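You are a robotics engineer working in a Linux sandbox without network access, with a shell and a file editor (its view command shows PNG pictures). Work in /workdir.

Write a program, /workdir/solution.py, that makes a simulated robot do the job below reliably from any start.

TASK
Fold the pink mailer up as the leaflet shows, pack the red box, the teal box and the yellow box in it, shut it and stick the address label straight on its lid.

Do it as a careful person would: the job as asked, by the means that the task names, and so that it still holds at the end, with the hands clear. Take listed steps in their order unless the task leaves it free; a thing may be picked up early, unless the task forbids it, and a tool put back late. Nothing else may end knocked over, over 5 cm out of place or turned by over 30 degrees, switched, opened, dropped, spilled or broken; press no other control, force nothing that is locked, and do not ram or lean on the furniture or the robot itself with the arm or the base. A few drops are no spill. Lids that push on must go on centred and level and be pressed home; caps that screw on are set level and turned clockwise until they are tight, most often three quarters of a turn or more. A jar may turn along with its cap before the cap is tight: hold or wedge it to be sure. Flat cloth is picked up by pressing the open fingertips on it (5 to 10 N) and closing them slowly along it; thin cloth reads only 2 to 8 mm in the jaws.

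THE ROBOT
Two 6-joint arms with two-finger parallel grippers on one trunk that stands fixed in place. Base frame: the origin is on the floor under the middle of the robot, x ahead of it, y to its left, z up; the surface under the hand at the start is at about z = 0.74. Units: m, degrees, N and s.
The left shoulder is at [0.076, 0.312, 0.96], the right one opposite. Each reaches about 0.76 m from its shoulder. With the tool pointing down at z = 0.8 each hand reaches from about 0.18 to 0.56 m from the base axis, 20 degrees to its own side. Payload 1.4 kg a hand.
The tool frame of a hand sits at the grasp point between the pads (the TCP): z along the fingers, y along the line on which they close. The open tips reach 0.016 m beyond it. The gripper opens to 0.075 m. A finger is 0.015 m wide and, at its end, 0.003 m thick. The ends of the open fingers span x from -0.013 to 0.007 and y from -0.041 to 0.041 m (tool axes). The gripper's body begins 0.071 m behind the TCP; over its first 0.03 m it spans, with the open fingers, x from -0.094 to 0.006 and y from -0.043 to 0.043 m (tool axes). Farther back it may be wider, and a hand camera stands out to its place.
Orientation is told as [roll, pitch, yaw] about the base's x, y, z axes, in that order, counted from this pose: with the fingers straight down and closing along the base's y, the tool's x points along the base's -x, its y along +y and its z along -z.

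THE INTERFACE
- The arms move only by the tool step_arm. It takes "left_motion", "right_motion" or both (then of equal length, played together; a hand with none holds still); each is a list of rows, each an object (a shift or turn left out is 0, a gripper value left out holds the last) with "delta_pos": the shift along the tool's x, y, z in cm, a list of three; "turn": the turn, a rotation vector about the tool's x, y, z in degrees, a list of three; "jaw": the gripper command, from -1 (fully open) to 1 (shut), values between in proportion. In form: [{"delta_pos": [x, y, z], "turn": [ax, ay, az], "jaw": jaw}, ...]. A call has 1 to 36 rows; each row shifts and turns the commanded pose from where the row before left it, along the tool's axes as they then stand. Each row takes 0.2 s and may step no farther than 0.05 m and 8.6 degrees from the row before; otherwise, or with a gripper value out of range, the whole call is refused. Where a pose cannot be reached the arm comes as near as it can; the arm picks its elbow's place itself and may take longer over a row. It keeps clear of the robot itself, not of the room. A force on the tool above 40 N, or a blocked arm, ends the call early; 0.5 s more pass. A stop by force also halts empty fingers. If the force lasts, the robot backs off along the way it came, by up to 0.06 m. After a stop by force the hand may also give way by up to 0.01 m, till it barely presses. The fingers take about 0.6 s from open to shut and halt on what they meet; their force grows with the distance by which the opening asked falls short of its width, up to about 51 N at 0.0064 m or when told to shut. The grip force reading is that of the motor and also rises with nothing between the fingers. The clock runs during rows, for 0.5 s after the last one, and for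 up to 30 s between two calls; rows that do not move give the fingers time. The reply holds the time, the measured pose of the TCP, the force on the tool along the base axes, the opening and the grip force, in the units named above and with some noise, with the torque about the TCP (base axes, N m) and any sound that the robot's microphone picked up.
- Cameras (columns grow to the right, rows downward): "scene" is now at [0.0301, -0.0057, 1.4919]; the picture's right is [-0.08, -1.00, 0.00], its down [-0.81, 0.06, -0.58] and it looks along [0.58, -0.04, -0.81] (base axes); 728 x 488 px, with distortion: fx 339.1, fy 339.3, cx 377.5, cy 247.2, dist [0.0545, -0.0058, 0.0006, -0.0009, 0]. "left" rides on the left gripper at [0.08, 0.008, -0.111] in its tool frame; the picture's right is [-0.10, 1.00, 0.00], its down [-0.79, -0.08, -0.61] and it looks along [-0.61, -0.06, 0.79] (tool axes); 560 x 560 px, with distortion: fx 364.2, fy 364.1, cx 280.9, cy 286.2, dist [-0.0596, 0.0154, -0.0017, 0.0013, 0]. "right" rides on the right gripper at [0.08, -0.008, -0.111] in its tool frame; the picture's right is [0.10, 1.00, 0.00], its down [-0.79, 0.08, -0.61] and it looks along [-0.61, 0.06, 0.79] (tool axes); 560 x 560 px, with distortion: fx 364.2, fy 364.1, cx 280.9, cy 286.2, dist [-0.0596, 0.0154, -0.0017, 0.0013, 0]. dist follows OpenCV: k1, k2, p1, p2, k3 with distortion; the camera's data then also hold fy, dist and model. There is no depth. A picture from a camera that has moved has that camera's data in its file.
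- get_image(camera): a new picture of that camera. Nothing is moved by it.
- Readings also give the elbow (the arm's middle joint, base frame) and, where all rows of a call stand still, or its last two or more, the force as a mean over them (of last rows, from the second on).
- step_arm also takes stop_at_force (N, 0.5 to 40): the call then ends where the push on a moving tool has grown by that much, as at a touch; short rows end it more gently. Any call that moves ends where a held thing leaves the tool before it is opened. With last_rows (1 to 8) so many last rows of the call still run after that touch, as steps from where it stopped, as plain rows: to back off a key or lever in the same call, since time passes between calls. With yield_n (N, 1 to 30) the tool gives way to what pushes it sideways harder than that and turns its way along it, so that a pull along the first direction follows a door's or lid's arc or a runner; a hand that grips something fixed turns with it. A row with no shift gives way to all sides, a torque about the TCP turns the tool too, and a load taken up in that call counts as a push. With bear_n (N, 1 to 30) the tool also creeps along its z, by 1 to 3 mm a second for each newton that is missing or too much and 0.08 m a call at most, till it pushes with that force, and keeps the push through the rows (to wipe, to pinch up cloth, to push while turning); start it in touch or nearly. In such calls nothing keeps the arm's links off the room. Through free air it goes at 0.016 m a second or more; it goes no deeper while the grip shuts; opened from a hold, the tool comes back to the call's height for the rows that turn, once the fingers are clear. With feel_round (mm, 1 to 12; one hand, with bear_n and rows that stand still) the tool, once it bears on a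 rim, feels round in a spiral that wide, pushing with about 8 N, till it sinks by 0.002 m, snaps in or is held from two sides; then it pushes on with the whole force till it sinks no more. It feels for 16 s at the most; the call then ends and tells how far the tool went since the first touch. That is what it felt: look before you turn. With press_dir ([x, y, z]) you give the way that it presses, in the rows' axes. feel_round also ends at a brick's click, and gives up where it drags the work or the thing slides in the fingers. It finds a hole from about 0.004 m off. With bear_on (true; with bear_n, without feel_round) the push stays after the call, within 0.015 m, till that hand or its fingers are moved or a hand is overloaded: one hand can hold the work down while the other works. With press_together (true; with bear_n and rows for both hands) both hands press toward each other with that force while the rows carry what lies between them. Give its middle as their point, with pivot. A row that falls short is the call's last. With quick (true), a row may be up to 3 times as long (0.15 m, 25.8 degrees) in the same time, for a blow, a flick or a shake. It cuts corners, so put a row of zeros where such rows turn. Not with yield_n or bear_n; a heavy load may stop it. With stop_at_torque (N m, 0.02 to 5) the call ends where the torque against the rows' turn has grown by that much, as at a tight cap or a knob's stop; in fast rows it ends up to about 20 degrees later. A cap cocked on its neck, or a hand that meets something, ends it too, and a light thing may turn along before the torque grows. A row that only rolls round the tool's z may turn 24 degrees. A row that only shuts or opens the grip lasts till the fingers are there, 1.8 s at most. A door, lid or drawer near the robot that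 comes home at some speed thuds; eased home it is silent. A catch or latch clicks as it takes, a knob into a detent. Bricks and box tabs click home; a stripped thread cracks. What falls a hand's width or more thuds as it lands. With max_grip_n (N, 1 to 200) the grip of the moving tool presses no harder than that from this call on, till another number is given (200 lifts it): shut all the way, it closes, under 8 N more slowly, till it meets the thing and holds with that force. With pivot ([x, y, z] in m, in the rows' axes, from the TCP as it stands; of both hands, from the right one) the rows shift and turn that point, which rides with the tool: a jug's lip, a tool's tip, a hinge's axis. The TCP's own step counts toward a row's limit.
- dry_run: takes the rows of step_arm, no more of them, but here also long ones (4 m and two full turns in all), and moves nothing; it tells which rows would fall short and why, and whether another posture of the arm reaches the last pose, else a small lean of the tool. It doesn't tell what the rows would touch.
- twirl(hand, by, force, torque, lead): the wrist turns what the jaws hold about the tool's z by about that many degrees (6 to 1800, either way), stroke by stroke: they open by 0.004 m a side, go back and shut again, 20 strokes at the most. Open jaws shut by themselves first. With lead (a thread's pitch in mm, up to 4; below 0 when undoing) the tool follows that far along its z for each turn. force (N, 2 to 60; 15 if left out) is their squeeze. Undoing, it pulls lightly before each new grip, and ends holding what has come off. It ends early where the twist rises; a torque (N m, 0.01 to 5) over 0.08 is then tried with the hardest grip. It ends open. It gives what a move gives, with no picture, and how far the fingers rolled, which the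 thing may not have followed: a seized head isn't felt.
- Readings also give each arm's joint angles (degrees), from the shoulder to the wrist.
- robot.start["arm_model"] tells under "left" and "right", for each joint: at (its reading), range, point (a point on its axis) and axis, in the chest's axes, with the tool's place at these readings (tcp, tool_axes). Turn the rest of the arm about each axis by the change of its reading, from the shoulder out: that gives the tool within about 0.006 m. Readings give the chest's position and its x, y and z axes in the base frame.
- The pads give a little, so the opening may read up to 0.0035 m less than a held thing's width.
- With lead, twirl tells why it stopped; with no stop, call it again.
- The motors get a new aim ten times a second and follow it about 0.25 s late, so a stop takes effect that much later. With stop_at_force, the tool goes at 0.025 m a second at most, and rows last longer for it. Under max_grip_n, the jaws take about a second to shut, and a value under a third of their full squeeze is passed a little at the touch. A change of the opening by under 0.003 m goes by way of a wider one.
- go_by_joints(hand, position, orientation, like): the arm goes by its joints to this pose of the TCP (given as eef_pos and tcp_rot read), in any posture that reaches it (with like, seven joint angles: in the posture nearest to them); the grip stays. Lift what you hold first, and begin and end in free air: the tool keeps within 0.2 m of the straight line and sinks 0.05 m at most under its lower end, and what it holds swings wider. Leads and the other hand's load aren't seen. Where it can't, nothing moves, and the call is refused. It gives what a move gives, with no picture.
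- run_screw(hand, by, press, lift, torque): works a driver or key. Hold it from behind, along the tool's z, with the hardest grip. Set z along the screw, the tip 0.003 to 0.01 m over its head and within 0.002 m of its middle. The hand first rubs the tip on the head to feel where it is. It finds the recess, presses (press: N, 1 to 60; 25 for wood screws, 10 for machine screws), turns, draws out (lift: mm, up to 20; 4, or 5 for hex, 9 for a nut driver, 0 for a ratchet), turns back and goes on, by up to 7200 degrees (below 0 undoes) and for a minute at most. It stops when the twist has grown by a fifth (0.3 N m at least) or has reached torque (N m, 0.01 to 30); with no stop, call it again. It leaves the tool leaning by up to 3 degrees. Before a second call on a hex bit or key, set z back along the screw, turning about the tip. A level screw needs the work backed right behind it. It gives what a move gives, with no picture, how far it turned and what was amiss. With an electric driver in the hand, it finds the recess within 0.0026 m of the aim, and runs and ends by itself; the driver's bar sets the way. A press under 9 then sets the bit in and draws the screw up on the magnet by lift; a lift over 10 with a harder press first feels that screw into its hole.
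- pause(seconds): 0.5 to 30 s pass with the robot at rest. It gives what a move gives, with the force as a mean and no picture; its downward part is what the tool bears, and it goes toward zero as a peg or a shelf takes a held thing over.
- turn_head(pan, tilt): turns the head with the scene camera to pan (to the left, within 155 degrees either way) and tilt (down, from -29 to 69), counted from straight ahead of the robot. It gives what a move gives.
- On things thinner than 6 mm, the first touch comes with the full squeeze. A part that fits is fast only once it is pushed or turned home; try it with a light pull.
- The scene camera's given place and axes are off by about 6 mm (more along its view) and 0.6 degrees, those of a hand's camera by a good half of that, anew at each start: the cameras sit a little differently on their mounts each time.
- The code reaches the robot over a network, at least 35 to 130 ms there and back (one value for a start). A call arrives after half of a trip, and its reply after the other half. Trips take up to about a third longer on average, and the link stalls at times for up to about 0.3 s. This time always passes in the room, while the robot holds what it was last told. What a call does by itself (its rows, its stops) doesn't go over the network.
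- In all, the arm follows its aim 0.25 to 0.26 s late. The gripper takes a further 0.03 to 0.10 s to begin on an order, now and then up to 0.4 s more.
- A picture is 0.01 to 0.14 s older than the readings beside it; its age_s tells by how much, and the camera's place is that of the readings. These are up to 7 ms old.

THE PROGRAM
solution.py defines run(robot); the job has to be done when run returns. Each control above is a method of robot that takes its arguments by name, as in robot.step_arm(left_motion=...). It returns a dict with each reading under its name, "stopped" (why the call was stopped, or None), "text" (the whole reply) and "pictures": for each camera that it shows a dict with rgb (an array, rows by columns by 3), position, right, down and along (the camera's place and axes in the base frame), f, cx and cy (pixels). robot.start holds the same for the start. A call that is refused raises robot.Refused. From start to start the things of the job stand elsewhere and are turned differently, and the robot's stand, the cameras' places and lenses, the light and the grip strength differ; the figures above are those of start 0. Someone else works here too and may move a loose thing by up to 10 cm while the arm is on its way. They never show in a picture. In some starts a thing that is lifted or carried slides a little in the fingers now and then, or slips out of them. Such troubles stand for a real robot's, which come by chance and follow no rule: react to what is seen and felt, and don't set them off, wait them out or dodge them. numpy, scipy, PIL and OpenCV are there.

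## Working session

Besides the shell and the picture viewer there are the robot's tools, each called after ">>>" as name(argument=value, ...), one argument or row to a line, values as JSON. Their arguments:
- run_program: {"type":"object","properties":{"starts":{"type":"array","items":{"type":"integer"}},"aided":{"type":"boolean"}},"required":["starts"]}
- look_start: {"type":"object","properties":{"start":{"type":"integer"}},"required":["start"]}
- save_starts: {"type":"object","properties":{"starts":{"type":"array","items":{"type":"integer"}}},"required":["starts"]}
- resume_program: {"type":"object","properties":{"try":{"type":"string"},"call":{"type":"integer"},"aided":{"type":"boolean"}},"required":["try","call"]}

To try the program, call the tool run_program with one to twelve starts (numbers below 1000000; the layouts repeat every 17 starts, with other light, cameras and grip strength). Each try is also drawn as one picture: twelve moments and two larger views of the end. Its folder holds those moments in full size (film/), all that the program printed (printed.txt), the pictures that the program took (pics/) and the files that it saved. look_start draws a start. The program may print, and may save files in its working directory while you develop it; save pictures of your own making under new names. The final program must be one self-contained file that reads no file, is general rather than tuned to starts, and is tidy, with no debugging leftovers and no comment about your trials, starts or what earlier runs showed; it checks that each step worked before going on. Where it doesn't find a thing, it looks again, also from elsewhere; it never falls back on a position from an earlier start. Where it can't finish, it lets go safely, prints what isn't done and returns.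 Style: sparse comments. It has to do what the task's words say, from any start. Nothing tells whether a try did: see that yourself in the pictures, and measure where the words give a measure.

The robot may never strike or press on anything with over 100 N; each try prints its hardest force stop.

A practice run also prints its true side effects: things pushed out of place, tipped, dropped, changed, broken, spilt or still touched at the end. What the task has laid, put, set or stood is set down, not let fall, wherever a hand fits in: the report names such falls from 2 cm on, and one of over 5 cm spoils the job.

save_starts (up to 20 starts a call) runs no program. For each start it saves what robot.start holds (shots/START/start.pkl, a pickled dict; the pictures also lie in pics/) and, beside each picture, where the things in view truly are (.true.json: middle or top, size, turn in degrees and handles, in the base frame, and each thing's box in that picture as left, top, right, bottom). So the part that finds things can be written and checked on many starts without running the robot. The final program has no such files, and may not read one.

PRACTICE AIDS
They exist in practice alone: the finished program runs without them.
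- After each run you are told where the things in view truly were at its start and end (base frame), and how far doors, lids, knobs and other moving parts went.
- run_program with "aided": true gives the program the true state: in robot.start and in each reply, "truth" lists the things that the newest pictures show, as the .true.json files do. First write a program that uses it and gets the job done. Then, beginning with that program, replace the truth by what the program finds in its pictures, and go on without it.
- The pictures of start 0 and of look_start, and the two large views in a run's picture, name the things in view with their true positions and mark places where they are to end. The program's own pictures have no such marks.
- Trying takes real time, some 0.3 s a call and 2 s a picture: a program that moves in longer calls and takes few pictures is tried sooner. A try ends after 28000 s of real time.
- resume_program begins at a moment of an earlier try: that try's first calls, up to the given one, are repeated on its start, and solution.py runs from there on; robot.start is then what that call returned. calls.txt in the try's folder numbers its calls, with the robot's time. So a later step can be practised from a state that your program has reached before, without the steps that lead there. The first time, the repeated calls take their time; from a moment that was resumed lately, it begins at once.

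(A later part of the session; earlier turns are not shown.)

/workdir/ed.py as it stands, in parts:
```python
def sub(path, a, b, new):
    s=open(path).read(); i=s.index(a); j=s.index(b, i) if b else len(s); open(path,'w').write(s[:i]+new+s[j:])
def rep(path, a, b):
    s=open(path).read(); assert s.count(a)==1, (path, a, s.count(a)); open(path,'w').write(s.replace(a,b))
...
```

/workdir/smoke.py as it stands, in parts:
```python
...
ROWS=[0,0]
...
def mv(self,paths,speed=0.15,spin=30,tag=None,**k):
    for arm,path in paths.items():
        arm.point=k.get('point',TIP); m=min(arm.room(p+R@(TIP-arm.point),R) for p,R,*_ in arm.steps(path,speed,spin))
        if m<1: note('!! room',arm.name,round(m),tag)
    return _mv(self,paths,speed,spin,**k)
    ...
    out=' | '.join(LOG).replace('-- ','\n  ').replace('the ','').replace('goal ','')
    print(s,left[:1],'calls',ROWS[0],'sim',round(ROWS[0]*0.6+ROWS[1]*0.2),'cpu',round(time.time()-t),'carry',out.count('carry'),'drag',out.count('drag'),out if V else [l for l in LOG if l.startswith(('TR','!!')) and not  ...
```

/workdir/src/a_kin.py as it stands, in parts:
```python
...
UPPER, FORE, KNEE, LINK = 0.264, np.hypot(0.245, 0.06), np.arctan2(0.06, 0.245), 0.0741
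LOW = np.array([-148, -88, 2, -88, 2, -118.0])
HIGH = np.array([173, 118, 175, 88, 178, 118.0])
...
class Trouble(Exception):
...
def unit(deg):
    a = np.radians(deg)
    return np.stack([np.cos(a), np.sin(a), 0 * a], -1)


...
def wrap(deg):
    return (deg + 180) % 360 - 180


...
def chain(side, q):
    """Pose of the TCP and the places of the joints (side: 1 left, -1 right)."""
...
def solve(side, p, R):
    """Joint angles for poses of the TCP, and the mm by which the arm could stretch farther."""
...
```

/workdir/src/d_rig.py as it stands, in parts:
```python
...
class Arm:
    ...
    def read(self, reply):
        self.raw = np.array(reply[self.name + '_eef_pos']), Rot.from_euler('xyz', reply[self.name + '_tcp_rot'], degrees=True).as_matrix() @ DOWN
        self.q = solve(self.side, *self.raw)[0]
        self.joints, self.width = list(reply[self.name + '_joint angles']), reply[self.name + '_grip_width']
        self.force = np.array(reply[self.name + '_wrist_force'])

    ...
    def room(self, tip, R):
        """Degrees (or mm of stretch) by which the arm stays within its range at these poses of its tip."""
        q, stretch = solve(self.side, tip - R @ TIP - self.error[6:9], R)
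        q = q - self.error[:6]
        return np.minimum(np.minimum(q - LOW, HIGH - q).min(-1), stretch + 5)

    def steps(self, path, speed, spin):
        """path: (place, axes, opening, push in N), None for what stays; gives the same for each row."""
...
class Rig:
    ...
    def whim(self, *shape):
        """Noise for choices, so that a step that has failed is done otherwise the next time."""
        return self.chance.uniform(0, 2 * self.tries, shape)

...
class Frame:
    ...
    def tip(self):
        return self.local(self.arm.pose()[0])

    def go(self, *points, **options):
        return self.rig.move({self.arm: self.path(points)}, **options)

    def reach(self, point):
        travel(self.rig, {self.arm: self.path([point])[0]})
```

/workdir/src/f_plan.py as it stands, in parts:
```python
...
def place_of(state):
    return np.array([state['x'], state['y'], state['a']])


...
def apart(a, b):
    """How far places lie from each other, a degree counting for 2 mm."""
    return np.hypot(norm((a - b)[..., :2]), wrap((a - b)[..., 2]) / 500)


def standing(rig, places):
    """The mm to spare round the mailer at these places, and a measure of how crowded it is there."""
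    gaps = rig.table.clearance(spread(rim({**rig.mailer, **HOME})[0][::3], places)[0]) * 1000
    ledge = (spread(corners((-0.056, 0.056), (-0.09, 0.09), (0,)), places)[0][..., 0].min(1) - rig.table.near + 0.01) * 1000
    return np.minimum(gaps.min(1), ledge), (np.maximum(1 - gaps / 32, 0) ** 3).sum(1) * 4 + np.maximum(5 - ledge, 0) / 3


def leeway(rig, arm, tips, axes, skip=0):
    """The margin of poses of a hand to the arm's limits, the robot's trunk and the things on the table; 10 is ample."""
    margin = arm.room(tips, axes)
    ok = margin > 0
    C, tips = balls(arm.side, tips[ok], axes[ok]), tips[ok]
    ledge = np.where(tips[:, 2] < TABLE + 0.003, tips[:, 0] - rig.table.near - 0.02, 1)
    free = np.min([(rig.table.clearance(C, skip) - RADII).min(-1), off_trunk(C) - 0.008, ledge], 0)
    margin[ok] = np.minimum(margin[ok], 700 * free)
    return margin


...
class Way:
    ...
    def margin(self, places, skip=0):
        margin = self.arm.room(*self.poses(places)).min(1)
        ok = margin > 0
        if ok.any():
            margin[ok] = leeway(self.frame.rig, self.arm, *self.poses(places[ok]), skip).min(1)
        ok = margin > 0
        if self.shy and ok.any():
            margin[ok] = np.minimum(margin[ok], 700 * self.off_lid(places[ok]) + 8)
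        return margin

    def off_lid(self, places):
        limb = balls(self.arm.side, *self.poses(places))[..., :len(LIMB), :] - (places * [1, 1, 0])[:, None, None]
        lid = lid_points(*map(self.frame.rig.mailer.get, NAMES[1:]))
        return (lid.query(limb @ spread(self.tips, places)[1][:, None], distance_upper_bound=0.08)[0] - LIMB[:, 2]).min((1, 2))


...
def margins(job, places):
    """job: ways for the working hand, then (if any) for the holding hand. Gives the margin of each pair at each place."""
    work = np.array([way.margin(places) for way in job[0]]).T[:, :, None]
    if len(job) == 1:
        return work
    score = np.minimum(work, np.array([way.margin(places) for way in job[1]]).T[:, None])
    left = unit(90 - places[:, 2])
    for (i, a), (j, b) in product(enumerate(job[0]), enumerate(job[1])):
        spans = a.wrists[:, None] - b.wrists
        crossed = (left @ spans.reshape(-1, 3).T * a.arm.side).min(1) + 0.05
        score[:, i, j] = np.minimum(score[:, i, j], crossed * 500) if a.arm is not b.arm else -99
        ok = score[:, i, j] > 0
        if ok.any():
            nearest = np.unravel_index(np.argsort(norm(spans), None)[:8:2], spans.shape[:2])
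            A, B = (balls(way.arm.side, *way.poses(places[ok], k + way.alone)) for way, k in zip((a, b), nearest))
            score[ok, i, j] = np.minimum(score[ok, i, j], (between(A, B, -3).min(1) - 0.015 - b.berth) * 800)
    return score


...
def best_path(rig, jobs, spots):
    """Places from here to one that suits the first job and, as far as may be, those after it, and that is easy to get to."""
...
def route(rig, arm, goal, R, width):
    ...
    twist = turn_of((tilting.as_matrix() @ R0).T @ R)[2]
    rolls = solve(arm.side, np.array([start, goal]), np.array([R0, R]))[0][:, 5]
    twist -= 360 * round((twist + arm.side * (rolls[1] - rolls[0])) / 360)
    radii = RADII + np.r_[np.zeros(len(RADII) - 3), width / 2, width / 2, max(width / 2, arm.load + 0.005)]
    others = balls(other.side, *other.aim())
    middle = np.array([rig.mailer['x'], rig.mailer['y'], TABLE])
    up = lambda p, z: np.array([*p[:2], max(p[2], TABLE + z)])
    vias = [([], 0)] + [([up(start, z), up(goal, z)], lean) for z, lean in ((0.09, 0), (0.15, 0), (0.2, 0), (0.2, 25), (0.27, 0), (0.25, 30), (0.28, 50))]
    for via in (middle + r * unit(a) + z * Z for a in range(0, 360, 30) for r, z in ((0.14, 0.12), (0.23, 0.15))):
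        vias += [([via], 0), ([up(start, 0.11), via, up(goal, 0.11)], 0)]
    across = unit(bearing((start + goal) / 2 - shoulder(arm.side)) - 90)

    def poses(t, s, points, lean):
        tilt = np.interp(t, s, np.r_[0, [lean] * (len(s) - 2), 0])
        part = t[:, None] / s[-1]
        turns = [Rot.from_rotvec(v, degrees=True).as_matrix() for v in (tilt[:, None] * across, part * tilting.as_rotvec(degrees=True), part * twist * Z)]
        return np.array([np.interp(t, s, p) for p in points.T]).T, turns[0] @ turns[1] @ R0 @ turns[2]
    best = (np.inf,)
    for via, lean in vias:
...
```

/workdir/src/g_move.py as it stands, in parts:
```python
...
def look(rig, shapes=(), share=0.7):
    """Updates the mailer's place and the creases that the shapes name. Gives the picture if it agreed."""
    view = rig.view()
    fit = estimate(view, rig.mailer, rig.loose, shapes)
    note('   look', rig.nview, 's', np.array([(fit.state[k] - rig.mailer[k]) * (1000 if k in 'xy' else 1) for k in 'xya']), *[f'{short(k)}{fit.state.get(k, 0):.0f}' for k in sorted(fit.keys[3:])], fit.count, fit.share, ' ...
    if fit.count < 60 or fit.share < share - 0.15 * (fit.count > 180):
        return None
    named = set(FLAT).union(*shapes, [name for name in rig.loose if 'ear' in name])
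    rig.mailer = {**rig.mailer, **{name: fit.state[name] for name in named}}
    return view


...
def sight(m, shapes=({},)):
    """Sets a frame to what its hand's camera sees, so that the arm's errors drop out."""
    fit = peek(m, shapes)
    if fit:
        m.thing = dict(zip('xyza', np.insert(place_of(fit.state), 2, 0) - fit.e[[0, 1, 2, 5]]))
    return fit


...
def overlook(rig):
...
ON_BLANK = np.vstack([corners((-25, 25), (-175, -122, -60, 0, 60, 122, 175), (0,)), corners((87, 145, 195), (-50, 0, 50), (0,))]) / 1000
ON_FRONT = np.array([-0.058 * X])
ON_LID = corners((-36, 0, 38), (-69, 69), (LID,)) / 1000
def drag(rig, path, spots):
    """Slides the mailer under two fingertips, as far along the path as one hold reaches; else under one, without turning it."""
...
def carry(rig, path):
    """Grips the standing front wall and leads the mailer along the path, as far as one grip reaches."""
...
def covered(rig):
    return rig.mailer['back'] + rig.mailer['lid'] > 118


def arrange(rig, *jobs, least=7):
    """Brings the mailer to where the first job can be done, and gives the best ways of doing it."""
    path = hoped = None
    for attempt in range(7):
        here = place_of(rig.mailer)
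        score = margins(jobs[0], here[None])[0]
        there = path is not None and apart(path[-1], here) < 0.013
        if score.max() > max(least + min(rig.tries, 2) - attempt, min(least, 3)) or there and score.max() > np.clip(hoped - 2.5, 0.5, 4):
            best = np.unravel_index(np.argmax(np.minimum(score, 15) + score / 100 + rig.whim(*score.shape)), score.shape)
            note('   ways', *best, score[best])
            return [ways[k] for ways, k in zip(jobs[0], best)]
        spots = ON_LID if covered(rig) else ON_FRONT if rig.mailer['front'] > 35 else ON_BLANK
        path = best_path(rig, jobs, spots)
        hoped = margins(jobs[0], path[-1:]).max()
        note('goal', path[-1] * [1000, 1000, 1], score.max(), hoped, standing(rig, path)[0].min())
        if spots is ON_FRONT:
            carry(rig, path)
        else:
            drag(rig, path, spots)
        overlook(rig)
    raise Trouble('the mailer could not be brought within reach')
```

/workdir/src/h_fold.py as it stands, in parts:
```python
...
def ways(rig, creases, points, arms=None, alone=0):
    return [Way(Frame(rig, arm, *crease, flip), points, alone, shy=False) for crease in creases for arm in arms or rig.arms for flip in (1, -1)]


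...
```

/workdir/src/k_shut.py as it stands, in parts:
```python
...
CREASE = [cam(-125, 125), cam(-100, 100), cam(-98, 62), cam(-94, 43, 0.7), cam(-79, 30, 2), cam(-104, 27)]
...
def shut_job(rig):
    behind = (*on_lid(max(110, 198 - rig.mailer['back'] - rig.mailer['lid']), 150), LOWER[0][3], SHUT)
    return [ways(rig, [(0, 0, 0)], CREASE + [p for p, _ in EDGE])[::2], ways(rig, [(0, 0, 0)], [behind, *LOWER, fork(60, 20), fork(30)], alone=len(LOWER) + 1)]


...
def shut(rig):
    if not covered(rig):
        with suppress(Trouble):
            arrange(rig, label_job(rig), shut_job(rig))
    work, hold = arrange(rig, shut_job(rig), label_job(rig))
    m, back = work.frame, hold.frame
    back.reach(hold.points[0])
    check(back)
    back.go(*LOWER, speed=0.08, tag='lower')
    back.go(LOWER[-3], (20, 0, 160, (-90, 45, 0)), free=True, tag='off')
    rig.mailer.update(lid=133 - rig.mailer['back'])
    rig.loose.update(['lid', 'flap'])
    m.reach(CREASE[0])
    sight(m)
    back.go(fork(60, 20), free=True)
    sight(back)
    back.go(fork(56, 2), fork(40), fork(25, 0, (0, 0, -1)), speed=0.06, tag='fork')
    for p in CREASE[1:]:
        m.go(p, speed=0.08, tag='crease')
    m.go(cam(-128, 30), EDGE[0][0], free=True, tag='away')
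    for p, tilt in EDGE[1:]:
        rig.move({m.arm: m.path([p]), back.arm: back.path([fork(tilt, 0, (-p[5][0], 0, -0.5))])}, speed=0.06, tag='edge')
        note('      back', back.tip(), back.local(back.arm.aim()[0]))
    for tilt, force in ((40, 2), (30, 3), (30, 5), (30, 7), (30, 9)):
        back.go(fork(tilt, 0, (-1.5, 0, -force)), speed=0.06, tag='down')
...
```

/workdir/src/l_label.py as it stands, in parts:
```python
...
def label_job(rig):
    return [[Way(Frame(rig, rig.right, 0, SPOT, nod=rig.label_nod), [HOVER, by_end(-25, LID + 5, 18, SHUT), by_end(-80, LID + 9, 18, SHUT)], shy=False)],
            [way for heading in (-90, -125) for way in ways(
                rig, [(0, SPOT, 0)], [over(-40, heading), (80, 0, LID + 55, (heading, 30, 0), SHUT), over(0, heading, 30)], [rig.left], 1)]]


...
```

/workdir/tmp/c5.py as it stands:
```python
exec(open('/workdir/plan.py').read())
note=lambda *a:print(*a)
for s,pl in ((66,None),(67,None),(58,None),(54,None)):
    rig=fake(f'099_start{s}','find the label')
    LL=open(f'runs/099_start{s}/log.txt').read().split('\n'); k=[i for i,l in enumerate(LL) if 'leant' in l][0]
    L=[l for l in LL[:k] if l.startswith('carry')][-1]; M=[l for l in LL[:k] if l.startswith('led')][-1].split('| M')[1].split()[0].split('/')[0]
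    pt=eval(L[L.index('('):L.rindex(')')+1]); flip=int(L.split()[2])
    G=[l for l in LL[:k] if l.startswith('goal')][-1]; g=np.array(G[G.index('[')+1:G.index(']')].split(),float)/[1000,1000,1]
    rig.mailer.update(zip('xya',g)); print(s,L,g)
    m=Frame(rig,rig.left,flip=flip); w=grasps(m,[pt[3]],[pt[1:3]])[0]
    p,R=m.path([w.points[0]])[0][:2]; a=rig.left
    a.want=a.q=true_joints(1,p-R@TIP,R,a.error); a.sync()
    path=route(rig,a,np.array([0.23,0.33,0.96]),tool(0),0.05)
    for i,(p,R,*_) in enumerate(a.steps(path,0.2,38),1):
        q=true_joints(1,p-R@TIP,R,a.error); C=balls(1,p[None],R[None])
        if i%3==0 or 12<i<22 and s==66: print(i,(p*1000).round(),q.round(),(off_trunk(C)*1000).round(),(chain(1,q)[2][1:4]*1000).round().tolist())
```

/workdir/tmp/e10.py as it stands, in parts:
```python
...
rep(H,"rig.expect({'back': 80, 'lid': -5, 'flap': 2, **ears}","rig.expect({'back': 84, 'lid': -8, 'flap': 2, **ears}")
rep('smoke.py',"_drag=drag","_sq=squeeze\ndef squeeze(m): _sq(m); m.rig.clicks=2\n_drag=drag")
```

```bash
cd /workdir && python3 - <<'E'
from ed import *
rep(D,"""        q = q - self.error[:6]
        return np.minimum(np.minimum(q - LOW, HIGH - q).min(-1), stretch + 5)""","""        elbow = 0.06 + (0.02 + UPPER * np.sin(np.radians(q[..., 1]))) * np.cos(np.radians(q[..., 0]))
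        q = q - self.error[:6]
        return np.min([np.minimum(q - LOW, HIGH - q).min(-1), stretch + 5, (elbow + 0.055) * 300], 0)""")
rep(D,'''"""Degrees (or mm of stretch) by which the arm stays within its range at these poses of its tip."""''','''"""Degrees (or mm of stretch) by which the arm stays within its range, its elbow not far back, at these poses of its tip."""''')
rep(F,"""    ok = margin > 0
    C, tips =""","""    ok = margin > -3
    C, tips =""")
rep(F,"""        ok = margin > 0
        if ok.any():
            margin[ok] = leeway""","""        ok = margin > -3
        if ok.any():
            margin[ok] = leeway""")
rep(F,"""            margin[ok] = np.minimum(margin[ok], 700 * self.off_lid(places[ok]) + 8)""","""            margin[ok] = np.minimum(margin[ok], np.interp(self.off_lid(places[ok]), [-0.04, -0.008, 0.04], [1, 2.5, 36]))""")
rep(F,"        ok = score[:, i, j] > 0\n","        ok = score[:, i, j] > -3\n")
rep(G,"""    rig.mailer = {**rig.mailer, **{name: fit.state[name] for name in named}}
""","""    rig.mailer = {**rig.mailer, **{name: fit.state[name] for name in named}}
    rig.mailer['back'] = min(rig.mailer['back'], 91)
""")
sub(G,"    path = hoped = None\n","    raise Trouble('the mailer could not be brought","""    enough, slip = np.inf, np.zeros(3)
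    for attempt in range(7):
        score = margins(jobs[0], place_of(rig.mailer)[None])[0]
        if score.max() > min(enough, max(least + min(rig.tries, 2) - attempt, min(least, 3))):
            best = np.unravel_index(np.argmax(np.minimum(score, 15) + score / 100 + rig.whim(*score.shape) * (score > min(score.max(), 3) - 1)), score.shape)
            note('   ways', *best, score[best])
            return [ways[k] for ways, k in zip(jobs[0], best)]
        spots = ON_LID if covered(rig) else ON_FRONT if rig.mailer['front'] > 35 else ON_BLANK
        path = best_path(rig, jobs, spots)
        hoped = margins(jobs[0], path[-1:]).max()
        note('goal', path[-1] * [1000, 1000, 1], score.max(), hoped, standing(rig, path)[0].min(), slip * [1000, 1000, 1])
        path = path - np.linspace(0 * slip, slip, len(path))
        if spots is ON_FRONT:
            carry(rig, path)
        else:
            drag(rig, path, spots)
        overlook(rig)
        there = apart(path[-1], place_of(rig.mailer)) < 0.02
        slip = there * wrap(place_of(rig.mailer) - path[-1]) * [0.7, 0.7, 0.5]
        enough = max(min(hoped - 2.5, 4) - attempt / 2, 0.5 - min(rig.tries, 3)) if there else np.inf
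""")
rep(K,"""    if not covered(rig):
        with suppress(Trouble):
            arrange(rig, label_job(rig), shut_job(rig))
""","""    if not covered(rig) and rig.tries < 2:
        arrange(rig, label_job(rig), shut_job(rig), least=5)
""")
rep(K,"""    m.reach(CREASE[0])
    sight(m)
    back.go(""","""    m.reach(CREASE[0])
    if sight(m) and apart(place_of(m.thing), place_of(back.thing)) > 0.007:
        rig.mailer.update(zip('xya', place_of(m.thing)))
        back.thing = m.thing
    back.go(""")
s=open('smoke.py').read()
if 'ELB' not in s:
    s=s.replace("        if m<1: note","        for p,R,*_ in arm.steps(path,speed,spin): ELB.append(chain(arm.side,solve(arm.side,p-R@arm.point,R)[0])[2][1][0])\n        if m<1: note").replace("LOG=[]","LOG=[]; ELB=[]").replace("'calls',ROWS[0]","'elbow',round(min(ELB)*1000),ELB.clear() or '','calls',ROWS[0]")
    open('smoke.py','w').write(s)
E
sed -n '/^def arrange/,/^def arc/p' src/g_move.py; python3 tmp/c5.py | cut -c1-120 | head -40; cat ed.py
```

```text
def arrange(rig, *jobs, least=7):
    """Brings the mailer to where the first job can be done, and gives the best ways of doing it."""
    enough, slip = np.inf, np.zeros(3)
    for attempt in range(7):
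        score = margins(jobs[0], place_of(rig.mailer)[None])[0]
        if score.max() > min(enough, max(least + min(rig.tries, 2) - attempt, min(least, 3))):
            best = np.unravel_index(np.argmax(np.minimum(score, 15) + score / 100 + rig.whim(*score.shape) * (score > min(score.max(), 3) - 1)), score.shape)
            note('   ways', *best, score[best])
            return [ways[k] for ways, k in zip(jobs[0], best)]
        spots = ON_LID if covered(rig) else ON_FRONT if rig.mailer['front'] > 35 else ON_BLANK
        path = best_path(rig, jobs, spots)
        hoped = margins(jobs[0], path[-1:]).max()
        note('goal', path[-1] * [1000, 1000, 1], score.max(), hoped, standing(rig, path)[0].min(), slip * [1000, 1000, 1])
        path = path - np.linspace(0 * slip, slip, len(path))
        if spots is ON_FRONT:
            carry(rig, path)
        else:
            drag(rig, path, spots)
        overlook(rig)
        there = apart(path[-1], place_of(rig.mailer)) < 0.02
        slip = there * wrap(place_of(rig.mailer) - path[-1]) * [0.7, 0.7, 0.5]
        enough = max(min(hoped - 2.5, 4) - attempt / 2, 0.5 - min(rig.tries, 3)) if there else np.inf
    raise Trouble('the mailer could not be brought within reach')
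66 carry left 1 (-58, -45, 32, (-90, 0, 30)) 25 [ 0.35 -0.06 80.  ]
!! route left 8 3 [ 0 16] -7.2667910073206246 -7.2667910073206246 11.23494623122174 67.99999999999997 32.26679100732063
3 [ 314. -100.  854.] [ 60.  38.  79.  47. 109.  50.] [46.] [[150.0, 143.0, 1169.0], [273.0, -70.0, 1115.0], [284.0, -89
6 [210. -60. 860.] [ 69.  23.  98.  48. 106.  62.] [33.] [[105.0, 185.0, 1203.0], [193.0, -39.0, 1126.0], [198.0, -52.0,
9 [215.  46. 887.] [ 57.   4. 115.  51. 100.  53.] [52.] [[82.0, 266.0, 1223.0], [214.0, 63.0, 1154.0], [221.0, 52.0, 10
12 [221. 153. 915.] [ 38. -10. 123.  60.  94.  36.] [73.] [[39.0, 316.0, 1220.0], [236.0, 164.0, 1181.0], [244.0, 158.0,
13 [223. 188. 924.] [ 29. -13. 123.  64.  92.  28.] [50.] [[25.0, 319.0, 1217.0], [244.0, 198.0, 1189.0], [251.0, 194.0,
14 [225. 224. 933.] [ 20. -15. 122.  67.  91.  19.] [42.] [[16.0, 316.0, 1215.0], [253.0, 231.0, 1198.0], [259.0, 229.0,
15 [226. 259. 942.] [ 10. -15. 121.  71.  90.  10.] [52.] [[14.0, 308.0, 1215.0], [263.0, 265.0, 1206.0], [266.0, 265.0,
16 [228. 295. 951.] [ -0. -13. 118.  74.  89.   1.] [66.] [[20.0, 300.0, 1217.0], [272.0, 300.0, 1214.0], [274.0, 300.0,
17 [230. 330. 960.] [ -9. -10. 114.  77.  90.  -8.] [79.] [[33.0, 296.0, 1220.0], [282.0, 336.0, 1221.0], [281.0, 336.0,
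18 [230. 330. 960.] [ -9. -10. 114.  77.  90.  -8.] [79.] [[33.0, 296.0, 1220.0], [282.0, 336.0, 1221.0], [281.0, 336.0,
67 carry left 1 (-58, -45, 32, (-90, 0, 30)) 25 [ 0.35 -0.06 80.  ]
!! route left 10 3 [ 1 16] -4.887654452016172 -4.887654452016172 11.25098532762689 67.99999999999997 29.887654452016175
3 [ 314. -100.  854.] [ 61.  38.  77.  46. 110.  54.] [46.] [[148.0, 138.0, 1167.0], [267.0, -78.0, 1116.0], [278.0, -99
6 [210. -60. 860.] [ 70.  24.  97.  47. 107.  66.] [33.] [[103.0, 181.0, 1201.0], [186.0, -46.0, 1128.0], [191.0, -61.0,
9 [215.  46. 887.] [ 59.   5. 114.  50. 101.  57.] [52.] [[82.0, 264.0, 1223.0], [209.0, 56.0, 1157.0], [216.0, 43.0, 10
12 [221. 153. 915.] [ 40. -10. 122.  59.  95.  40.] [73.] [[40.0, 317.0, 1220.0], [232.0, 157.0, 1184.0], [241.0, 149.0,
15 [226. 259. 942.] [ 12. -15. 120.  70.  90.  14.] [52.] [[13.0, 310.0, 1215.0], [260.0, 258.0, 1209.0], [266.0, 257.0,
18 [230. 330. 960.] [ -7. -11. 113.  76.  90.  -4.] [79.] [[31.0, 296.0, 1219.0], [281.0, 329.0, 1224.0], [282.0, 329.0,
58 carry left 1 (-58, -45, 32, (-90, 0, 30)) 25 [ 0.35 -0.06 80.  ]
!! route left 8 3 [ 0 16] -6.052885375688377 -6.052885375688377 11.27521200207874 67.99999999999997 31.05288537568838
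3 [ 314. -100.  854.] [ 59.  38.  78.  48. 108.  47.] [46.] [[153.0, 142.0, 1167.0], [279.0, -70.0, 1112.0], [289.0, -87
6 [210. -60. 860.] [ 68.  23.  98.  48. 106.  58.] [33.] [[107.0, 184.0, 1202.0], [198.0, -38.0, 1123.0], [203.0, -49.0,
9 [215.  46. 887.] [ 56.   5. 115.  51. 100.  49.] [52.] [[84.0, 264.0, 1223.0], [220.0, 64.0, 1151.0], [226.0, 55.0, 10
12 [221. 153. 915.] [ 37.  -9. 123.  60.  93.  32.] [73.] [[43.0, 312.0, 1221.0], [243.0, 164.0, 1178.0], [249.0, 160.0,
15 [226. 259. 942.] [  9. -13. 120.  71.  89.   7.] [52.] [[22.0, 306.0, 1217.0], [270.0, 265.0, 1202.0], [272.0, 265.0,
18 [230. 330. 960.] [ -9.  -9. 113.  78.  89. -10.] [79.] [[41.0, 297.0, 1221.0], [290.0, 335.0, 1217.0], [287.0, 335.0,
54 carry left 1 (-58, -45, 32, (-90, 0, 30)) 25 [ 0.35 -0.08 80.  ]
!! route left 9 1 [ 1 16] -6.886960116773095 -6.886960116773095 11.192955717451609 67.99999999999997 31.886960116773096
3 [ 280. -107.  852.] [ 67.  34.  84.  45. 110.  56.] [46.] [[126.0, 144.0, 1178.0], [221.0, -81.0, 1116.0], [230.0, -10
6 [212. -43. 869.] [ 70.  18. 103.  46. 107.  62.] [40.] [[94.0, 204.0, 1211.0], [176.0, -23.0, 1137.0], [181.0, -39.0, 
9 [217.  69. 896.] [ 57.  -2. 119.  51. 100.  51.] [59.] [[67.0, 289.0, 1224.0], [201.0, 84.0, 1165.0], [210.0, 71.0, 10
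12 [223. 181. 924.] [ 33. -15. 125.  62.  93.  30.] [55.] [[18.0, 327.0, 1215.0], [228.0, 190.0, 1191.0], [238.0, 183.0,
15 [228. 293. 951.] [  1. -16. 119.  72.  90.  -0.] [65.] [[9.0, 301.0, 1214.0], [261.0, 298.0, 1214.0], [266.0, 298.0, 
def sub(path, a, b, new):
    s=open(path).read(); i=s.index(a); j=s.index(b, i) if b else len(s); open(path,'w').write(s[:i]+new+s[j:])
def rep(path, a, b):
    s=open(path).read(); assert s.count(a)==1, (path, a, s.count(a)); open(path,'w').write(s.replace(a,b))
A,B,C,D,E,F,G,H,I,J,K,L,M=sorted(__import__('glob').glob('/workdir/src/*.py'))
```

```bash
cd /workdir && python3 - <<'E'
from ed import *
rep(F,"""    for via in (middle + r * unit(a) + z * Z for a in range(0, 360, 30) for r, z in ((0.14, 0.12), (0.23, 0.15))):
        vias += [([via], 0), ([up(start, 0.11), via, up(goal, 0.11)], 0)]
""","""    for a, (r, z) in product(range(0, 360, 30), ((0.14, 0.12), (0.23, 0.15), (0.17, 0.2))):
        via = middle + r * unit(a) + z * Z
        vias += [([via], 0), ([up(start, z - 0.02), via, up(goal, z - 0.02)], 0)]
    for part, lean in product((0.4, 0.6), (20, 40)):
        via = up(start + part * (goal - start), 0.28)
        vias += [([up(start, 0.27), via], lean), ([via, up(goal, 0.27)], lean)]
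""")
E
python3 tmp/c5.py | cut -c1-120 | grep -v "^1[34679]\|^20" | head -40; (timeout 280 python3 smoke.py 3 7 15 16 > tmp/s1.txt 2>&1 &) ; timeout 280 python3 smoke.py 12 9 10 2 > tmp/s2.txt 2>&1; sleep 15; cat tmp/s1.txt tmp/s2.txt | cut -c1-400
```

```text
66 carry left 1 (-58, -45, 32, (-90, 0, 30)) 25 [ 0.35 -0.06 80.  ]
3 [ 350. -116.  923.] [ 57.  45.  49.  68. 107.  47.] [124.] [[174.0, 126.0, 1145.0], [310.0, -83.0, 1184.0], [322.0, -1
6 [248. -82. 933.] [ 65.  28.  74.  66. 105.  58.] [106.] [[121.0, 170.0, 1193.0], [229.0, -58.0, 1199.0], [236.0, -72.0
9 [185. -21. 942.] [ 68.  12.  93.  66. 102.  63.] [81.] [[89.0, 230.0, 1218.0], [184.0, -3.0, 1210.0], [188.0, -13.0, 1
12 [200.  96. 948.] [ 51.  -6. 111.  67.  96.  49.] [91.] [[55.0, 306.0, 1223.0], [214.0, 110.0, 1215.0], [220.0, 102.0,
15 [215. 213. 954.] [ 23. -16. 118.  73.  91.  23.] [64.] [[13.0, 320.0, 1214.0], [245.0, 221.0, 1219.0], [250.0, 219.0,
18 [230. 330. 960.] [ -9. -10. 114.  77.  90.  -8.] [79.] [[33.0, 296.0, 1220.0], [282.0, 336.0, 1221.0], [281.0, 336.0,
67 carry left 1 (-58, -45, 32, (-90, 0, 30)) 25 [ 0.35 -0.06 80.  ]
3 [282. -93. 890.] [ 64.  33.  77.  54. 109.  57.] [84.] [[132.0, 152.0, 1181.0], [241.0, -74.0, 1154.0], [250.0, -93.0,
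6 [180. -60. 940.] [ 74.  20.  84.  66. 107.  70.] [78.] [[91.0, 194.0, 1208.0], [162.0, -48.0, 1209.0], [166.0, -61.0, 
9 [195.  57. 946.] [ 60.  -0. 106.  64. 100.  59.] [87.] [[69.0, 284.0, 1224.0], [195.0, 65.0, 1217.0], [201.0, 54.0, 11
12 [210. 174. 952.] [ 36. -14. 117.  69.  93.  37.] [78.] [[24.0, 326.0, 1216.0], [228.0, 177.0, 1222.0], [236.0, 171.0,
15 [225. 291. 958.] [  3. -14. 116.  75.  90.   6.] [71.] [[15.0, 302.0, 1216.0], [267.0, 289.0, 1224.0], [271.0, 289.0,
58 carry left 1 (-58, -45, 32, (-90, 0, 30)) 25 [ 0.35 -0.06 80.  ]
3 [282. -93. 890.] [ 62.  33.  78.  55. 108.  51.] [84.] [[136.0, 156.0, 1182.0], [253.0, -65.0, 1150.0], [261.0, -81.0,
6 [180. -60. 940.] [ 71.  19.  86.  67. 105.  63.] [78.] [[94.0, 200.0, 1210.0], [175.0, -39.0, 1205.0], [178.0, -48.0, 
9 [195.  57. 946.] [ 57.  -1. 107.  66.  99.  51.] [87.] [[69.0, 285.0, 1224.0], [206.0, 74.0, 1210.0], [211.0, 66.0, 11
12 [210. 174. 952.] [ 33. -13. 117.  71.  92.  29.] [78.] [[27.0, 321.0, 1217.0], [239.0, 184.0, 1215.0], [244.0, 181.0,
15 [225. 291. 958.] [  1. -12. 116.  76.  89.  -1.] [71.] [[25.0, 301.0, 1218.0], [277.0, 296.0, 1217.0], [277.0, 296.0,
54 carry left 1 (-58, -45, 32, (-90, 0, 30)) 25 [ 0.35 -0.08 80.  ]
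3 [ 282. -113.  890.] [ 67.  34.  75.  53. 110.  56.] [84.] [[126.0, 144.0, 1178.0], [223.0, -87.0, 1154.0], [232.0, -10
6 [180. -80. 940.] [ 77.  21.  82.  66. 108.  69.] [78.] [[87.0, 187.0, 1206.0], [145.0, -59.0, 1209.0], [148.0, -73.0, 
9 [194.  32. 945.] [ 65.   1. 105.  63. 102.  59.] [86.] [[71.0, 277.0, 1224.0], [176.0, 48.0, 1215.0], [182.0, 36.0, 11
12 [207. 144. 951.] [ 44. -14. 117.  67.  95.  41.] [97.] [[28.0, 331.0, 1216.0], [209.0, 155.0, 1219.0], [218.0, 146.0,
15 [221. 255. 956.] [ 12. -18. 120.  73.  91.  10.] [65.] [[-1.0, 313.0, 1211.0], [245.0, 261.0, 1221.0], [252.0, 260.0,
3 [] elbow 1  calls 419 sim 723 cpu 63 carry 8 drag 6 ['!! route right 25 1 [ 1 16] 4 4 66 11 20']
7 [] elbow 1  calls 389 sim 656 cpu 46 carry 8 drag 2 ['!! route right 23 1 [ 1 16] 7 7 66 11 18']
15 [] elbow 13  calls 387 sim 648 cpu 45 carry 7 drag 2 ['!! route right 26 0 [ 0 17] 3 3 66 11 18']
12 [] elbow -21  calls 405 sim 684 cpu 56 carry 8 drag 4 ['!! room right -3 None']
9 [] elbow -12  calls 376 sim 629 cpu 43 carry 6 drag 2 ['!! route right 21 0 [ 1 16] 10 10 66 11 15']
10 [] elbow -26  calls 379 sim 629 cpu 36 carry 8 drag 0 ['!! route right 26 1 [ 1 16] 1 1 66 11 24']
2 [] elbow -16  calls 381 sim 638 cpu 41 carry 7 drag 2 ['!! room left -5 gone', '!! route right 26 2 [ 0 18] -3 -3 66 11 26']
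```

```bash
cd /workdir && grep -l "left the tool" runs/*/log.txt | tail; grep -n "has moved" runs/09*/log.txt | cut -c1-140 | tail; sed -n 312,326p runs/099_start65/log.txt | cut -c1-160; grep -h "\*\* moved" runs/09[5-9]*/log.txt | awk '{print $3,$4}' | sort | uniq -c; grep -n "^box\|see_close" runs/099*/log.txt | wc -l; grep -h ">>" runs/099*/log.txt | cut -c1-110 | sed 's/[0-9]\+/N/g' | sort | uniq -c | sort -rn | head
```

```text
runs/099_start51/log.txt
runs/099_start54/log.txt
runs/099_start57/log.txt
runs/099_start58/log.txt
runs/099_start62/log.txt
runs/099_start63/log.txt
runs/099_start64/log.txt
runs/099_start65/log.txt
runs/099_start66/log.txt
runs/099_start67/log.txt
runs/092_start2/log.txt:227:TROUBLE the mailer has moved M370,3,4/1 LOW7 RBE86 RIW63 ROW49 RWT24
runs/092_start2/log.txt:263:TROUBLE the mailer has moved M385,-13,1/1 LOW8 RBE86 RIW64 ROW50 RWT24
runs/092_start7/log.txt:227:TROUBLE the mailer has moved M436,-200,-15 BW80 FW40 LID-5 TF2
runs/092_start7/log.txt:236:TROUBLE the mailer has moved M436,-200,-15 BW80 FW40 LID-5
   look 91 s [9.9 -0.8 1.4] B87 F-2 LID-18 455 0.88 | M434,-103,-9 
   packed 347
== pack the red box: call 411 t 669.6 view 91 M434,-103,-9  t[24 -39 12]-4/0 y[32 30 11]1/0 r[-27 9 11]-179/0 a[34 -407 75]3/0
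-- fold the left wing 
goal [320 0 0] -94.77 15.31 28
carry left -1 (-58, -45, 32, (90, 0, 0)) 25
   peek 92 l [-2.7 -1.3 0] e [0.1 0.1 -0.1 0.1 0.2 0] 141 0.89 | M434,-103,-9
clamp    l c [-61 43 32] d [-1 0 1] w 1.3 F [-2 1 1] | M429,-102,-9 BW87
led      l c [-60 44 34] d [-1 0 -1] w 1.3 F [-2 1 0] | M429,-102,-9 BW87
led      l c [-125 81 34] d [1 -3 -1] w 1.3 F [2 -2 0] | M374,-56,-9 BW87
   ** moved red box [-71 -171 -8]
   ** moved yellow box [26 -314 -8]
led      l c [-194 120 34] d [3 -3 -1] w 1.3 F [3 0 0] | M322,-1,0 BW87
led      l c [-196 120 34] d [3 -2 -1] w 1.3 F [1 -1 1] | M320,1,0 BW87
led      l c [-196 119 34] d [2 -1 -2] w 1.3 F [0 2 1] | M319,1,0 BW87
     14 address label
     13 purple gift
     36 red box
     25 teal box
     18 yellow box
33
     20    >> ['heard: click, click']
     11    >> ['stopped in row N (right hand): the held thing left the tool; the commanded pose is now the measured on
     11    >> ['stopped in row N (left hand): the held thing left the tool; the commanded pose is now the measured one
      5    >> ['stopped in row N (right hand): the force on the tool passed its limit at N N (the readings are from a
      3    >> ['the left forearm leant on something, up to N N', 'stopped in row N (left hand): the arm was blocked;
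      1    >> ['the left forearm leant on something, up to N N', 'stopped in row N (left hand): the arm was blocked 
```

```bash
cd /workdir && cat src/b_model.py src/c_vis.py src/e_cal.py
```

```text
def rect(u0, u1, v0, v1):
    return [(u0, v0), (u1, v0), (u1, v1), (u0, v1)]


def mirrored(half):
    return half + [(u, -v) for u, v in half[::-1]]


def blank():
    """name: parent, a point of the crease, its direction, outline; mm, u towards the lid, v to the left."""
    panels = {
        'base': (None, (0, 0), (0, 1), rect(-56, 56, -90.7, 90.7)),
        'front': ('base', (-56, 0), (0, 1), mirrored([(-56, 88.5), (-117.5, 88.5), (-117.5, 10), (-110, 7), (-107, 1)])),
        'back': ('base', (56, 0), (0, -1), rect(56, 118, -88.5, 88.5)),
        'lid': ('back', (118, 0), (0, -1), rect(118, 227.3, -82.7, 82.7)),
        'flap': ('lid', (227.3, 0), (0, -1), mirrored([(227.3, 78), (265, 78), (274, 75.5), (281, 69), (283.5, 60)]))}
    ear = [(57.5, 88.5), (115.5, 88.5), (115.5, 108), (111, 120), (100, 138.6), (57.5, 138.6)]
    wing = [(120, 82.7), (222, 82.7), (203, 136), (165, 136), (149, 126), (136, 113.5), (124.5, 99)]
    for n, s in (('L', 1), ('R', -1)):
        for name, parent, v, shape in (
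                ('front ear', 'front', 88.5, [(-u, v) for u, v in ear]), ('back ear', 'back', 88.5, ear),
                ('outer', 'base', 90.7, rect(-57, 57, 90.7, 152.3)), ('top', n + 'outer', 152.3, rect(-54, 54, 152.3, 157)),
                ('inner', n + 'top', 157, [(-53.6, 157), (53.6, 157), (50.8, 217), (-50.8, 217)]), ('wing', 'lid', 82.7, wing)):
            panels[n + name] = (parent, (0, s * v), (s, 0), [(u, s * w) for u, w in shape])
    return panels


PANELS = blank()
NAMES = list(PANELS)
HOME = {'x': 0, 'y': 0, 'a': 0}
SIDES = {1: 'L', -1: 'R'}


def rim_samples():
    out = []
    for i, (_, _, _, shape) in enumerate(PANELS.values()):
        shape = np.array(shape, float)
        for a, b in zip(shape, np.roll(shape, -1, 0)):
            n = int(norm(b - a) / 5)
            out += [[i, *(a + (b - a) * (k + 0.5) / n), 0, *((b - a) / norm(b - a)), 0] for k in range(n)]
    out = np.array(out)
    return out[:, 0].astype(int), out[:, 1:4] / 1000, out[:, 4:]


RIM_PANEL, RIM, RIM_DIR = rim_samples()


def frames(state):
    """Pose of each panel; state holds x, y, a (the way to the lid) and the angles of the creases."""
    out = {'base': (turn(Z, state['a']), np.array([state['x'], state['y'], TABLE + 0.0008]))}
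    for name in NAMES[1:]:
        parent, at, axis, _ = PANELS[name]
        R, t = out[parent]
        if state.get(name):
            Q, at = turn([*axis, 0], state[name]), np.array([*at, 0]) / 1000
            R, t = R @ Q, t + R @ (at - Q @ at)
        out[name] = (R, t)
    return out


def outlines(state):
    return [np.array(PANELS[name][3]) / 1000 @ R[:, :2].T + t for name, (R, t) in frames(state).items()]


def spot(state, name, u, v):
    """Where a point of a panel is, in mm from the middle of the base."""
    R, t = frames({**state, **HOME})[name]
    return R @ [u, v, 0] + (t - TABLE * Z) * 1000


def rim(state):
    R, t = (np.array(x)[RIM_PANEL] for x in zip(*frames(state).values()))
    return np.einsum('nij,nj->ni', R, RIM) + t, np.einsum('nij,nj->ni', R, RIM_DIR)


def surface(state, names=NAMES):
    """Points all over the panels."""
    k = np.linspace(0, 1, 6)[:, None, None]
    P = rim(state)[0]
    return np.vstack([(P[RIM_PANEL == i][::2] * k + P[RIM_PANEL == i].mean(0) * (1 - k)).reshape(-1, 3) for i in map(NAMES.index, names)])


class View:
    """A picture with the pose of its camera. An error e shifts that by e[:3] and turns it by e[3:]."""

    def __init__(self, pic):
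        self.rgb = pic['rgb']
        self.K = np.array([[pic['f'], 0, pic['cx']], [0, pic.get('fy', pic['f']), pic['cy']], [0, 0, 1.0]])
        self.D = np.array(pic.get('dist', [0] * 5), float)
        self.R = Rot.from_matrix(np.array([pic['right'], pic['down'], pic['along']], float).T).as_matrix()
        self.p = np.array(pic['position'], float)
        self.pivot = np.zeros(3)
        self.log = np.log(cv2.GaussianBlur(self.rgb.astype(np.float32), (0, 0), 0.7) + 3)
        self.red = self.log[..., 0] - self.log[..., 1]
        self.hidden = np.zeros(self.red.shape, np.uint8)

    def moved(self, e):
        if e is None:
            return self.p, self.R
        Q = turn(e[3:])
        return self.p + self.pivot - Q @ self.pivot + e[:3], Q @ self.R

    def project(self, P, e=None):
        p, R = self.moved(e)
        C = (np.reshape(P, (-1, 3)) - p) @ R
        x, y = (C[:, :2] / np.maximum(C[:, 2:], 0.01)).T
        r = np.minimum(x * x + y * y, 2.2)
        k1, k2, p1, p2, k3 = self.D
        bent = np.c_[x * k + 2 * p1 * x * y + p2 * (r + 2 * x * x), y * k + p1 * (r + 2 * y * y) + 2 * p2 * x * y]
        return (bent * self.K[[0, 1], [0, 1]] + self.K[:2, 2]).reshape(np.shape(P)[:-1] + (2,))

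    def onto(self, uv, z):
        flat = cv2.undistortPoints(np.array(uv, float).reshape(-1, 1, 2), self.K, self.D).reshape(-1, 2)
        rays = np.c_[flat, np.ones(len(flat))] @ self.R.T
        return self.p + rays * ((z - self.p[2]) / rays[:, 2])[:, None]

    @staticmethod
    def sample(img, uv):
        uv = np.asarray(uv, np.float32)
        grid = uv[:, None] if uv.ndim == 2 else uv
        out = cv2.remap(img, grid[..., 0], grid[..., 1], cv2.INTER_LINEAR, borderMode=cv2.BORDER_REPLICATE)
        return out.reshape(uv.shape[:-1] + img.shape[2:])

    def open_at(self, uv):
        h, w = self.red.shape
        return (uv > 2).all(-1) & (uv < [w - 3, h - 3]).all(-1) & (self.sample(self.hidden, uv) == 0)

    def fill(self, polygons, e=None):
        mask = np.zeros(self.red.shape, np.uint8)
        for P in polygons:
            P = np.linspace(P, np.roll(P, -1, 0), 5, endpoint=False).transpose(1, 0, 2).reshape(-1, 3)
            cv2.fillPoly(mask, [np.round(np.clip(self.project(P, e), -4000, 4000) * 8).astype(np.int32)], 255, shift=3)
        return mask

    def hide(self, parts):
        for P in parts:
            P = P[(P - self.p) @ self.R[:, 2] > 0.02]
            if len(P) > 2:
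                cv2.fillConvexPoly(self.hidden, cv2.convexHull(np.clip(self.project(P), -4000, 4000).astype(np.int32)), 255)
        self.hidden = cv2.dilate(self.hidden, np.ones((7, 7), np.uint8))


def silhouette(view, state, e=None):
    """Rim points of the mailer that should stand out against the room: index, pixel, outward normal."""
    P, along = rim(state)
    uv = view.project(P, e)
    n = (view.project(P + along * 0.001, e) - uv)[:, ::-1] * [1, -1]
    n /= norm(n)[:, None] + 1e-9
    mask = view.fill(outlines(state), e)
    ahead, behind = (np.max([view.sample(mask, uv + n * s * k) for k in (2.5, 5)], 0) > 127 for s in (1, -1))
    n[ahead] *= -1
    i = np.flatnonzero((ahead != behind) & view.open_at(uv) & ((P - view.p) @ view.R[:, 2] > 0.03))
    return i, uv[i], n[i]


def find_edges(view, uv, n, reach):
    """How far along n the picture goes from pink to something bright that is not pink."""
    t = np.arange(-reach - 3, reach + 4.0)
    line = uv[:, None] + n[:, None] * t[:, None]
    red, light, seen = view.sample(view.red, line), view.sample(view.log[..., 0], line), view.open_at(line)
    slope = red[:, 2:-4] - red[:, 4:-2]
    gain = light[:, 6:] - light[:, :-6]
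    least = np.where(light[:, 6:] > np.log(250), 0.06, 0.11)
    ok = (red[:, :-6] - red[:, 6:] > least) & (gain > -0.3) & (gain < 0.9) & seen[:, 6:] & seen[:, :-6]
    score = np.where(ok, slope, 0) * np.exp(-0.8 * (t[3:-3] / reach) ** 2)
    r, k = np.arange(len(uv)), score.argmax(1)
    a, b, c = (slope[r, np.clip(k + d, 0, 2 * reach)] for d in (-1, 0, 1))
    return k - reach + np.clip((a - c) / (2 * np.minimum(a - 2 * b + c, -1e-6)), -0.5, 0.5), score[r, k] > 0.006


class Fit:
    """Fits the values named in `free` (name: how far it may be off) and the camera's error to the silhouette."""

    def __init__(self, view, state, free, camera, reaches=(24, 16, 10, 6, 4)):
        self.start, self.keys = dict(state), list(free)
        self.scale = np.array(list(free.values()) + [camera[0]] * 3 + [camera[1]] * 3)
        self.state, self.e, self.count, self.share = dict(state), np.zeros(6), 0, 0.0
        x = np.zeros(len(self.scale))
        for reach in reaches:
            i, uv, n = silhouette(view, *self.unpack(x))
            if len(i) < 15:
                return
            d, ok = find_edges(view, uv, n, reach)
            if ok.sum() < 15:
                return
            i, n, goal = i[ok], n[ok], (uv + n * d[:, None])[ok]

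            def miss(x):
                state, e = self.unpack(x)
                return ((view.project(rim(state)[0][i], e) - goal) * n).sum(1)
            r = miss(x)
            J = np.array([miss(x + 0.01 * u) - r for u in np.eye(len(x))]).T / 0.01
            step = np.zeros(len(x))
            for part in (0.5, 0.3, 0.2, 0.2):
                soft = max(part * reach, 1.5)
                w = (1 + ((r + J @ step) / soft) ** 2) ** -2 / (1.5 + 0.4 * soft) ** 2
                info = J.T @ (J * w[:, None])
                step = -np.linalg.solve(info + np.eye(len(x)), J.T @ (w * r) + x)
            x = x + step
        self.state, self.e = self.unpack(x)
        self.info = info / np.outer(self.scale, self.scale)
        self.spread = dict(zip(self.keys, np.sqrt(np.diag(np.linalg.inv(info + np.eye(len(x))))) * self.scale))
        self.edges = i, goal, n, miss(x)
        self.count = (abs(self.edges[3]) < 2).sum()
        self.share = self.count / len(ok)

    def unpack(self, x):
        x = x * self.scale
        return {**self.start, **{k: self.start.get(k, 0) + d for k, d in zip(self.keys, x)}}, x[-6:]


CELL = 0.004
GRID = np.stack(np.meshgrid(np.arange(0.0, 0.9, CELL), np.arange(-0.8, 0.7, CELL), [TABLE], indexing='ij'), -1)[:, :, 0]


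def table_colour(view):
    uv = view.project(GRID[70:140, 70:290])
    colours = view.sample(view.log, uv)[view.open_at(uv)]
    bright = colours[colours[:, 1] > np.percentile(colours[:, 1], 90) - 0.25]
    red = bright[:, 0] - bright[:, 1]
    return np.median(bright[red < np.percentile(red, 15) + 0.06], 0)


def pinkness(view):
    """1 where the picture shows the mailer's pink, -1 where it does not, 0 where the robot is in the way."""
    r, g, b = np.moveaxis(view.log - table_colour(view), -1, 0)
    pink = (r - g > 0.13) & (r - g < 0.45) & (r > -0.75) & (b - g > -0.12) & (b - g < 0.45 * (r - g) + 0.03)
    return (np.where(pink, 1, -1) * (view.hidden == 0)).astype(np.float32)


def locate(view, state, angles, radius):
    """Slides the mailer's silhouette over the pink of a scene picture, to within `radius` of its last place."""
    uv = view.project(GRID)
    votes = np.maximum(view.sample(pinkness(view), uv), -0.7) * view.open_at(uv)
    pad = int(radius / CELL)
    votes = cv2.copyMakeBorder(votes, pad, pad, pad, pad, cv2.BORDER_CONSTANT, value=0)
    best = (-np.inf, state)
    for a in angles:
        shape = (view.sample(view.fill(outlines({**state, 'a': a})), uv) / 255).astype(np.float32)
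        _, score, _, (j, i) = cv2.minMaxLoc(cv2.matchTemplate(votes, shape, cv2.TM_CCORR))
        if score > best[0]:
            best = (score, {**state, 'x': state['x'] + (i - pad) * CELL, 'y': state['y'] + (j - pad) * CELL, 'a': wrap(a)})
    return best[1]


def unfold(view, state, free):
    """Tries the creases that may be far off one by one, for the silhouette that covers the pink best."""
    votes, start = pinkness(view), state
    for name in 2 * [name for name in NAMES if name in free and (free[name] >= 6 or 'ear' in name)]:
        offs = np.linspace(-4, 4, 17)
        tries = [{**state, name: start[name] + max(free[name], 14 * ('ear' in name)) * k} for k in offs]
        state = tries[np.argmax([votes[view.fill(outlines(s)) > 0].sum() for s in tries] - 3 * offs ** 2)]
    return state


FLAT = {'x': 0.02, 'y': 0.02, 'a': 5}


def find_blank(rig):
    view = rig.view()
    fit = Fit(view, locate(view, rig.mailer, range(0, 360, 6), 0.3), FLAT, (0.006, 0.5), (10, 6, 4, 4))
    if fit.share < 0.7 or fit.count < 100:
        raise Trouble('the flat mailer was not found')
    view.p, view.R = view.moved(fit.e)
    rig.mailer, rig.scene_error, rig.table = fit.state, rig.scene_error + fit.e, survey(view, fit.state)
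    rig.whites['scene'] = table_colour(view)


def lookouts(rig, arm, view):
    """Varied poses from which the hand's camera sees much of the blank's outline."""
    chance = np.random.RandomState(0)
    edge = rim(rig.mailer)[0][silhouette(rig.view(), rig.mailer)[0]]
    inward = bearing(edge.mean(0) - shoulder(arm.side))
    out = []
    for heading, back, aside in ((0, 10, 0), (45, 0, 25), (85, 15, 0), (70, 40, -10), (40, 25, 36), (0, 40, 10), (-70, 35, 10), (-85, 5, 0), (-45, 10, -30), (0, 0, -20)):
        R = turn(Z, inward) @ tool(heading * arm.side, -back, aside * arm.side)
        best = (40, None)
        for tip in chance.uniform([0.28, -0.2, 0.82], [0.52, 0.2, 0.86], (150, 3)) + [0, rig.mailer['y'], 0]:
            body = np.vstack(hand_parts(0)) @ R.T + tip - R @ TIP
            if body[:, 0].max() > 0.6 or body[:, 0].min() < 0.2 or arm.room(tip, R) < 10 or tip[1] * arm.side < -0.2:
                continue
            view.p, view.R = tip + R @ (view.mount[0] - TIP), R @ view.mount[1]
            near = edge[((edge - view.p) @ view.R[:, 2] > 0.05) & (norm(edge - view.p) < 0.4)]
            near = near[view.open_at(view.project(near))] if len(near) else near
            if len(near) > 40:
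                score = len(near) * np.linalg.svd(near - near.mean(0))[1][1] ** 0.5 * chance.uniform(1, 1.3)
                best = max(best, (score, tip), key=lambda b: b[0])
        if best[1] is not None:
            out.append((best[1], R))
    return out


def fit_arm(arm, seen):
    def misses(x):
        out = [x]
        for q, mount, pivot, p, R, weight in seen:
            mp, mR = arm.camera(q, mount, x * ARM_ERROR)
            r = weight @ np.r_[mp + mR @ pivot - p - R @ pivot, turn_of(mR @ R.T)]
            out.append(r / (1 + r @ r / 25) ** 0.4)
        return np.concatenate(out)
    return least_squares(misses, arm.error / ARM_ERROR, max_nfev=12).x * ARM_ERROR


def calibrate(rig, arm):
    """Finds the arm's errors by looking at the flat blank from several sides."""
    seen, slips, whites = [], [], []
    for tip, R in lookouts(rig, arm, rig.view(arm)):
        try:
            rig.move({arm: [(tip, R, SHUT)]}, speed=0.18, spin=35)
        except Stop:
            continue
        slips.append((arm.lead, arm.q - arm.want))
        view = rig.view(arm)
        reaches = (24, 16, 10, 6, 4) if len(seen) > 2 else (64, 48, 36, 24, 16, 10, 6, 4)
        fit = Fit(view, rig.mailer, {}, (0.012, 4) if len(seen) < 3 else (0.006, 1.5), reaches)
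        if fit.share > 0.7 and fit.count > 50:
            noise = np.linalg.inv(fit.info + np.diag([1e3] * 3 + [0.01] * 3)) + np.diag([0.0008] * 3 + [0.15] * 3) ** 2
            seen.append((arm.q, view.mount, view.pivot @ view.R, *view.moved(fit.e), np.linalg.inv(np.linalg.cholesky(noise))))
            arm.error = fit_arm(arm, seen)
            whites.append(table_colour(view))
    if len(seen) < 5:
        raise Trouble(f'the {arm.name} arm could not be calibrated')
    rig.whites[arm.name] = np.median(whites, 0)
    lead, miss = np.array(slips).transpose(1, 0, 2)
    spread = lead - lead.mean(0)
    arm.lag = arm.lag - (spread * miss).sum(0) / ((spread ** 2).sum(0) + 2)
    note('cal', arm.name, len(seen))
    park(rig, arm)
```

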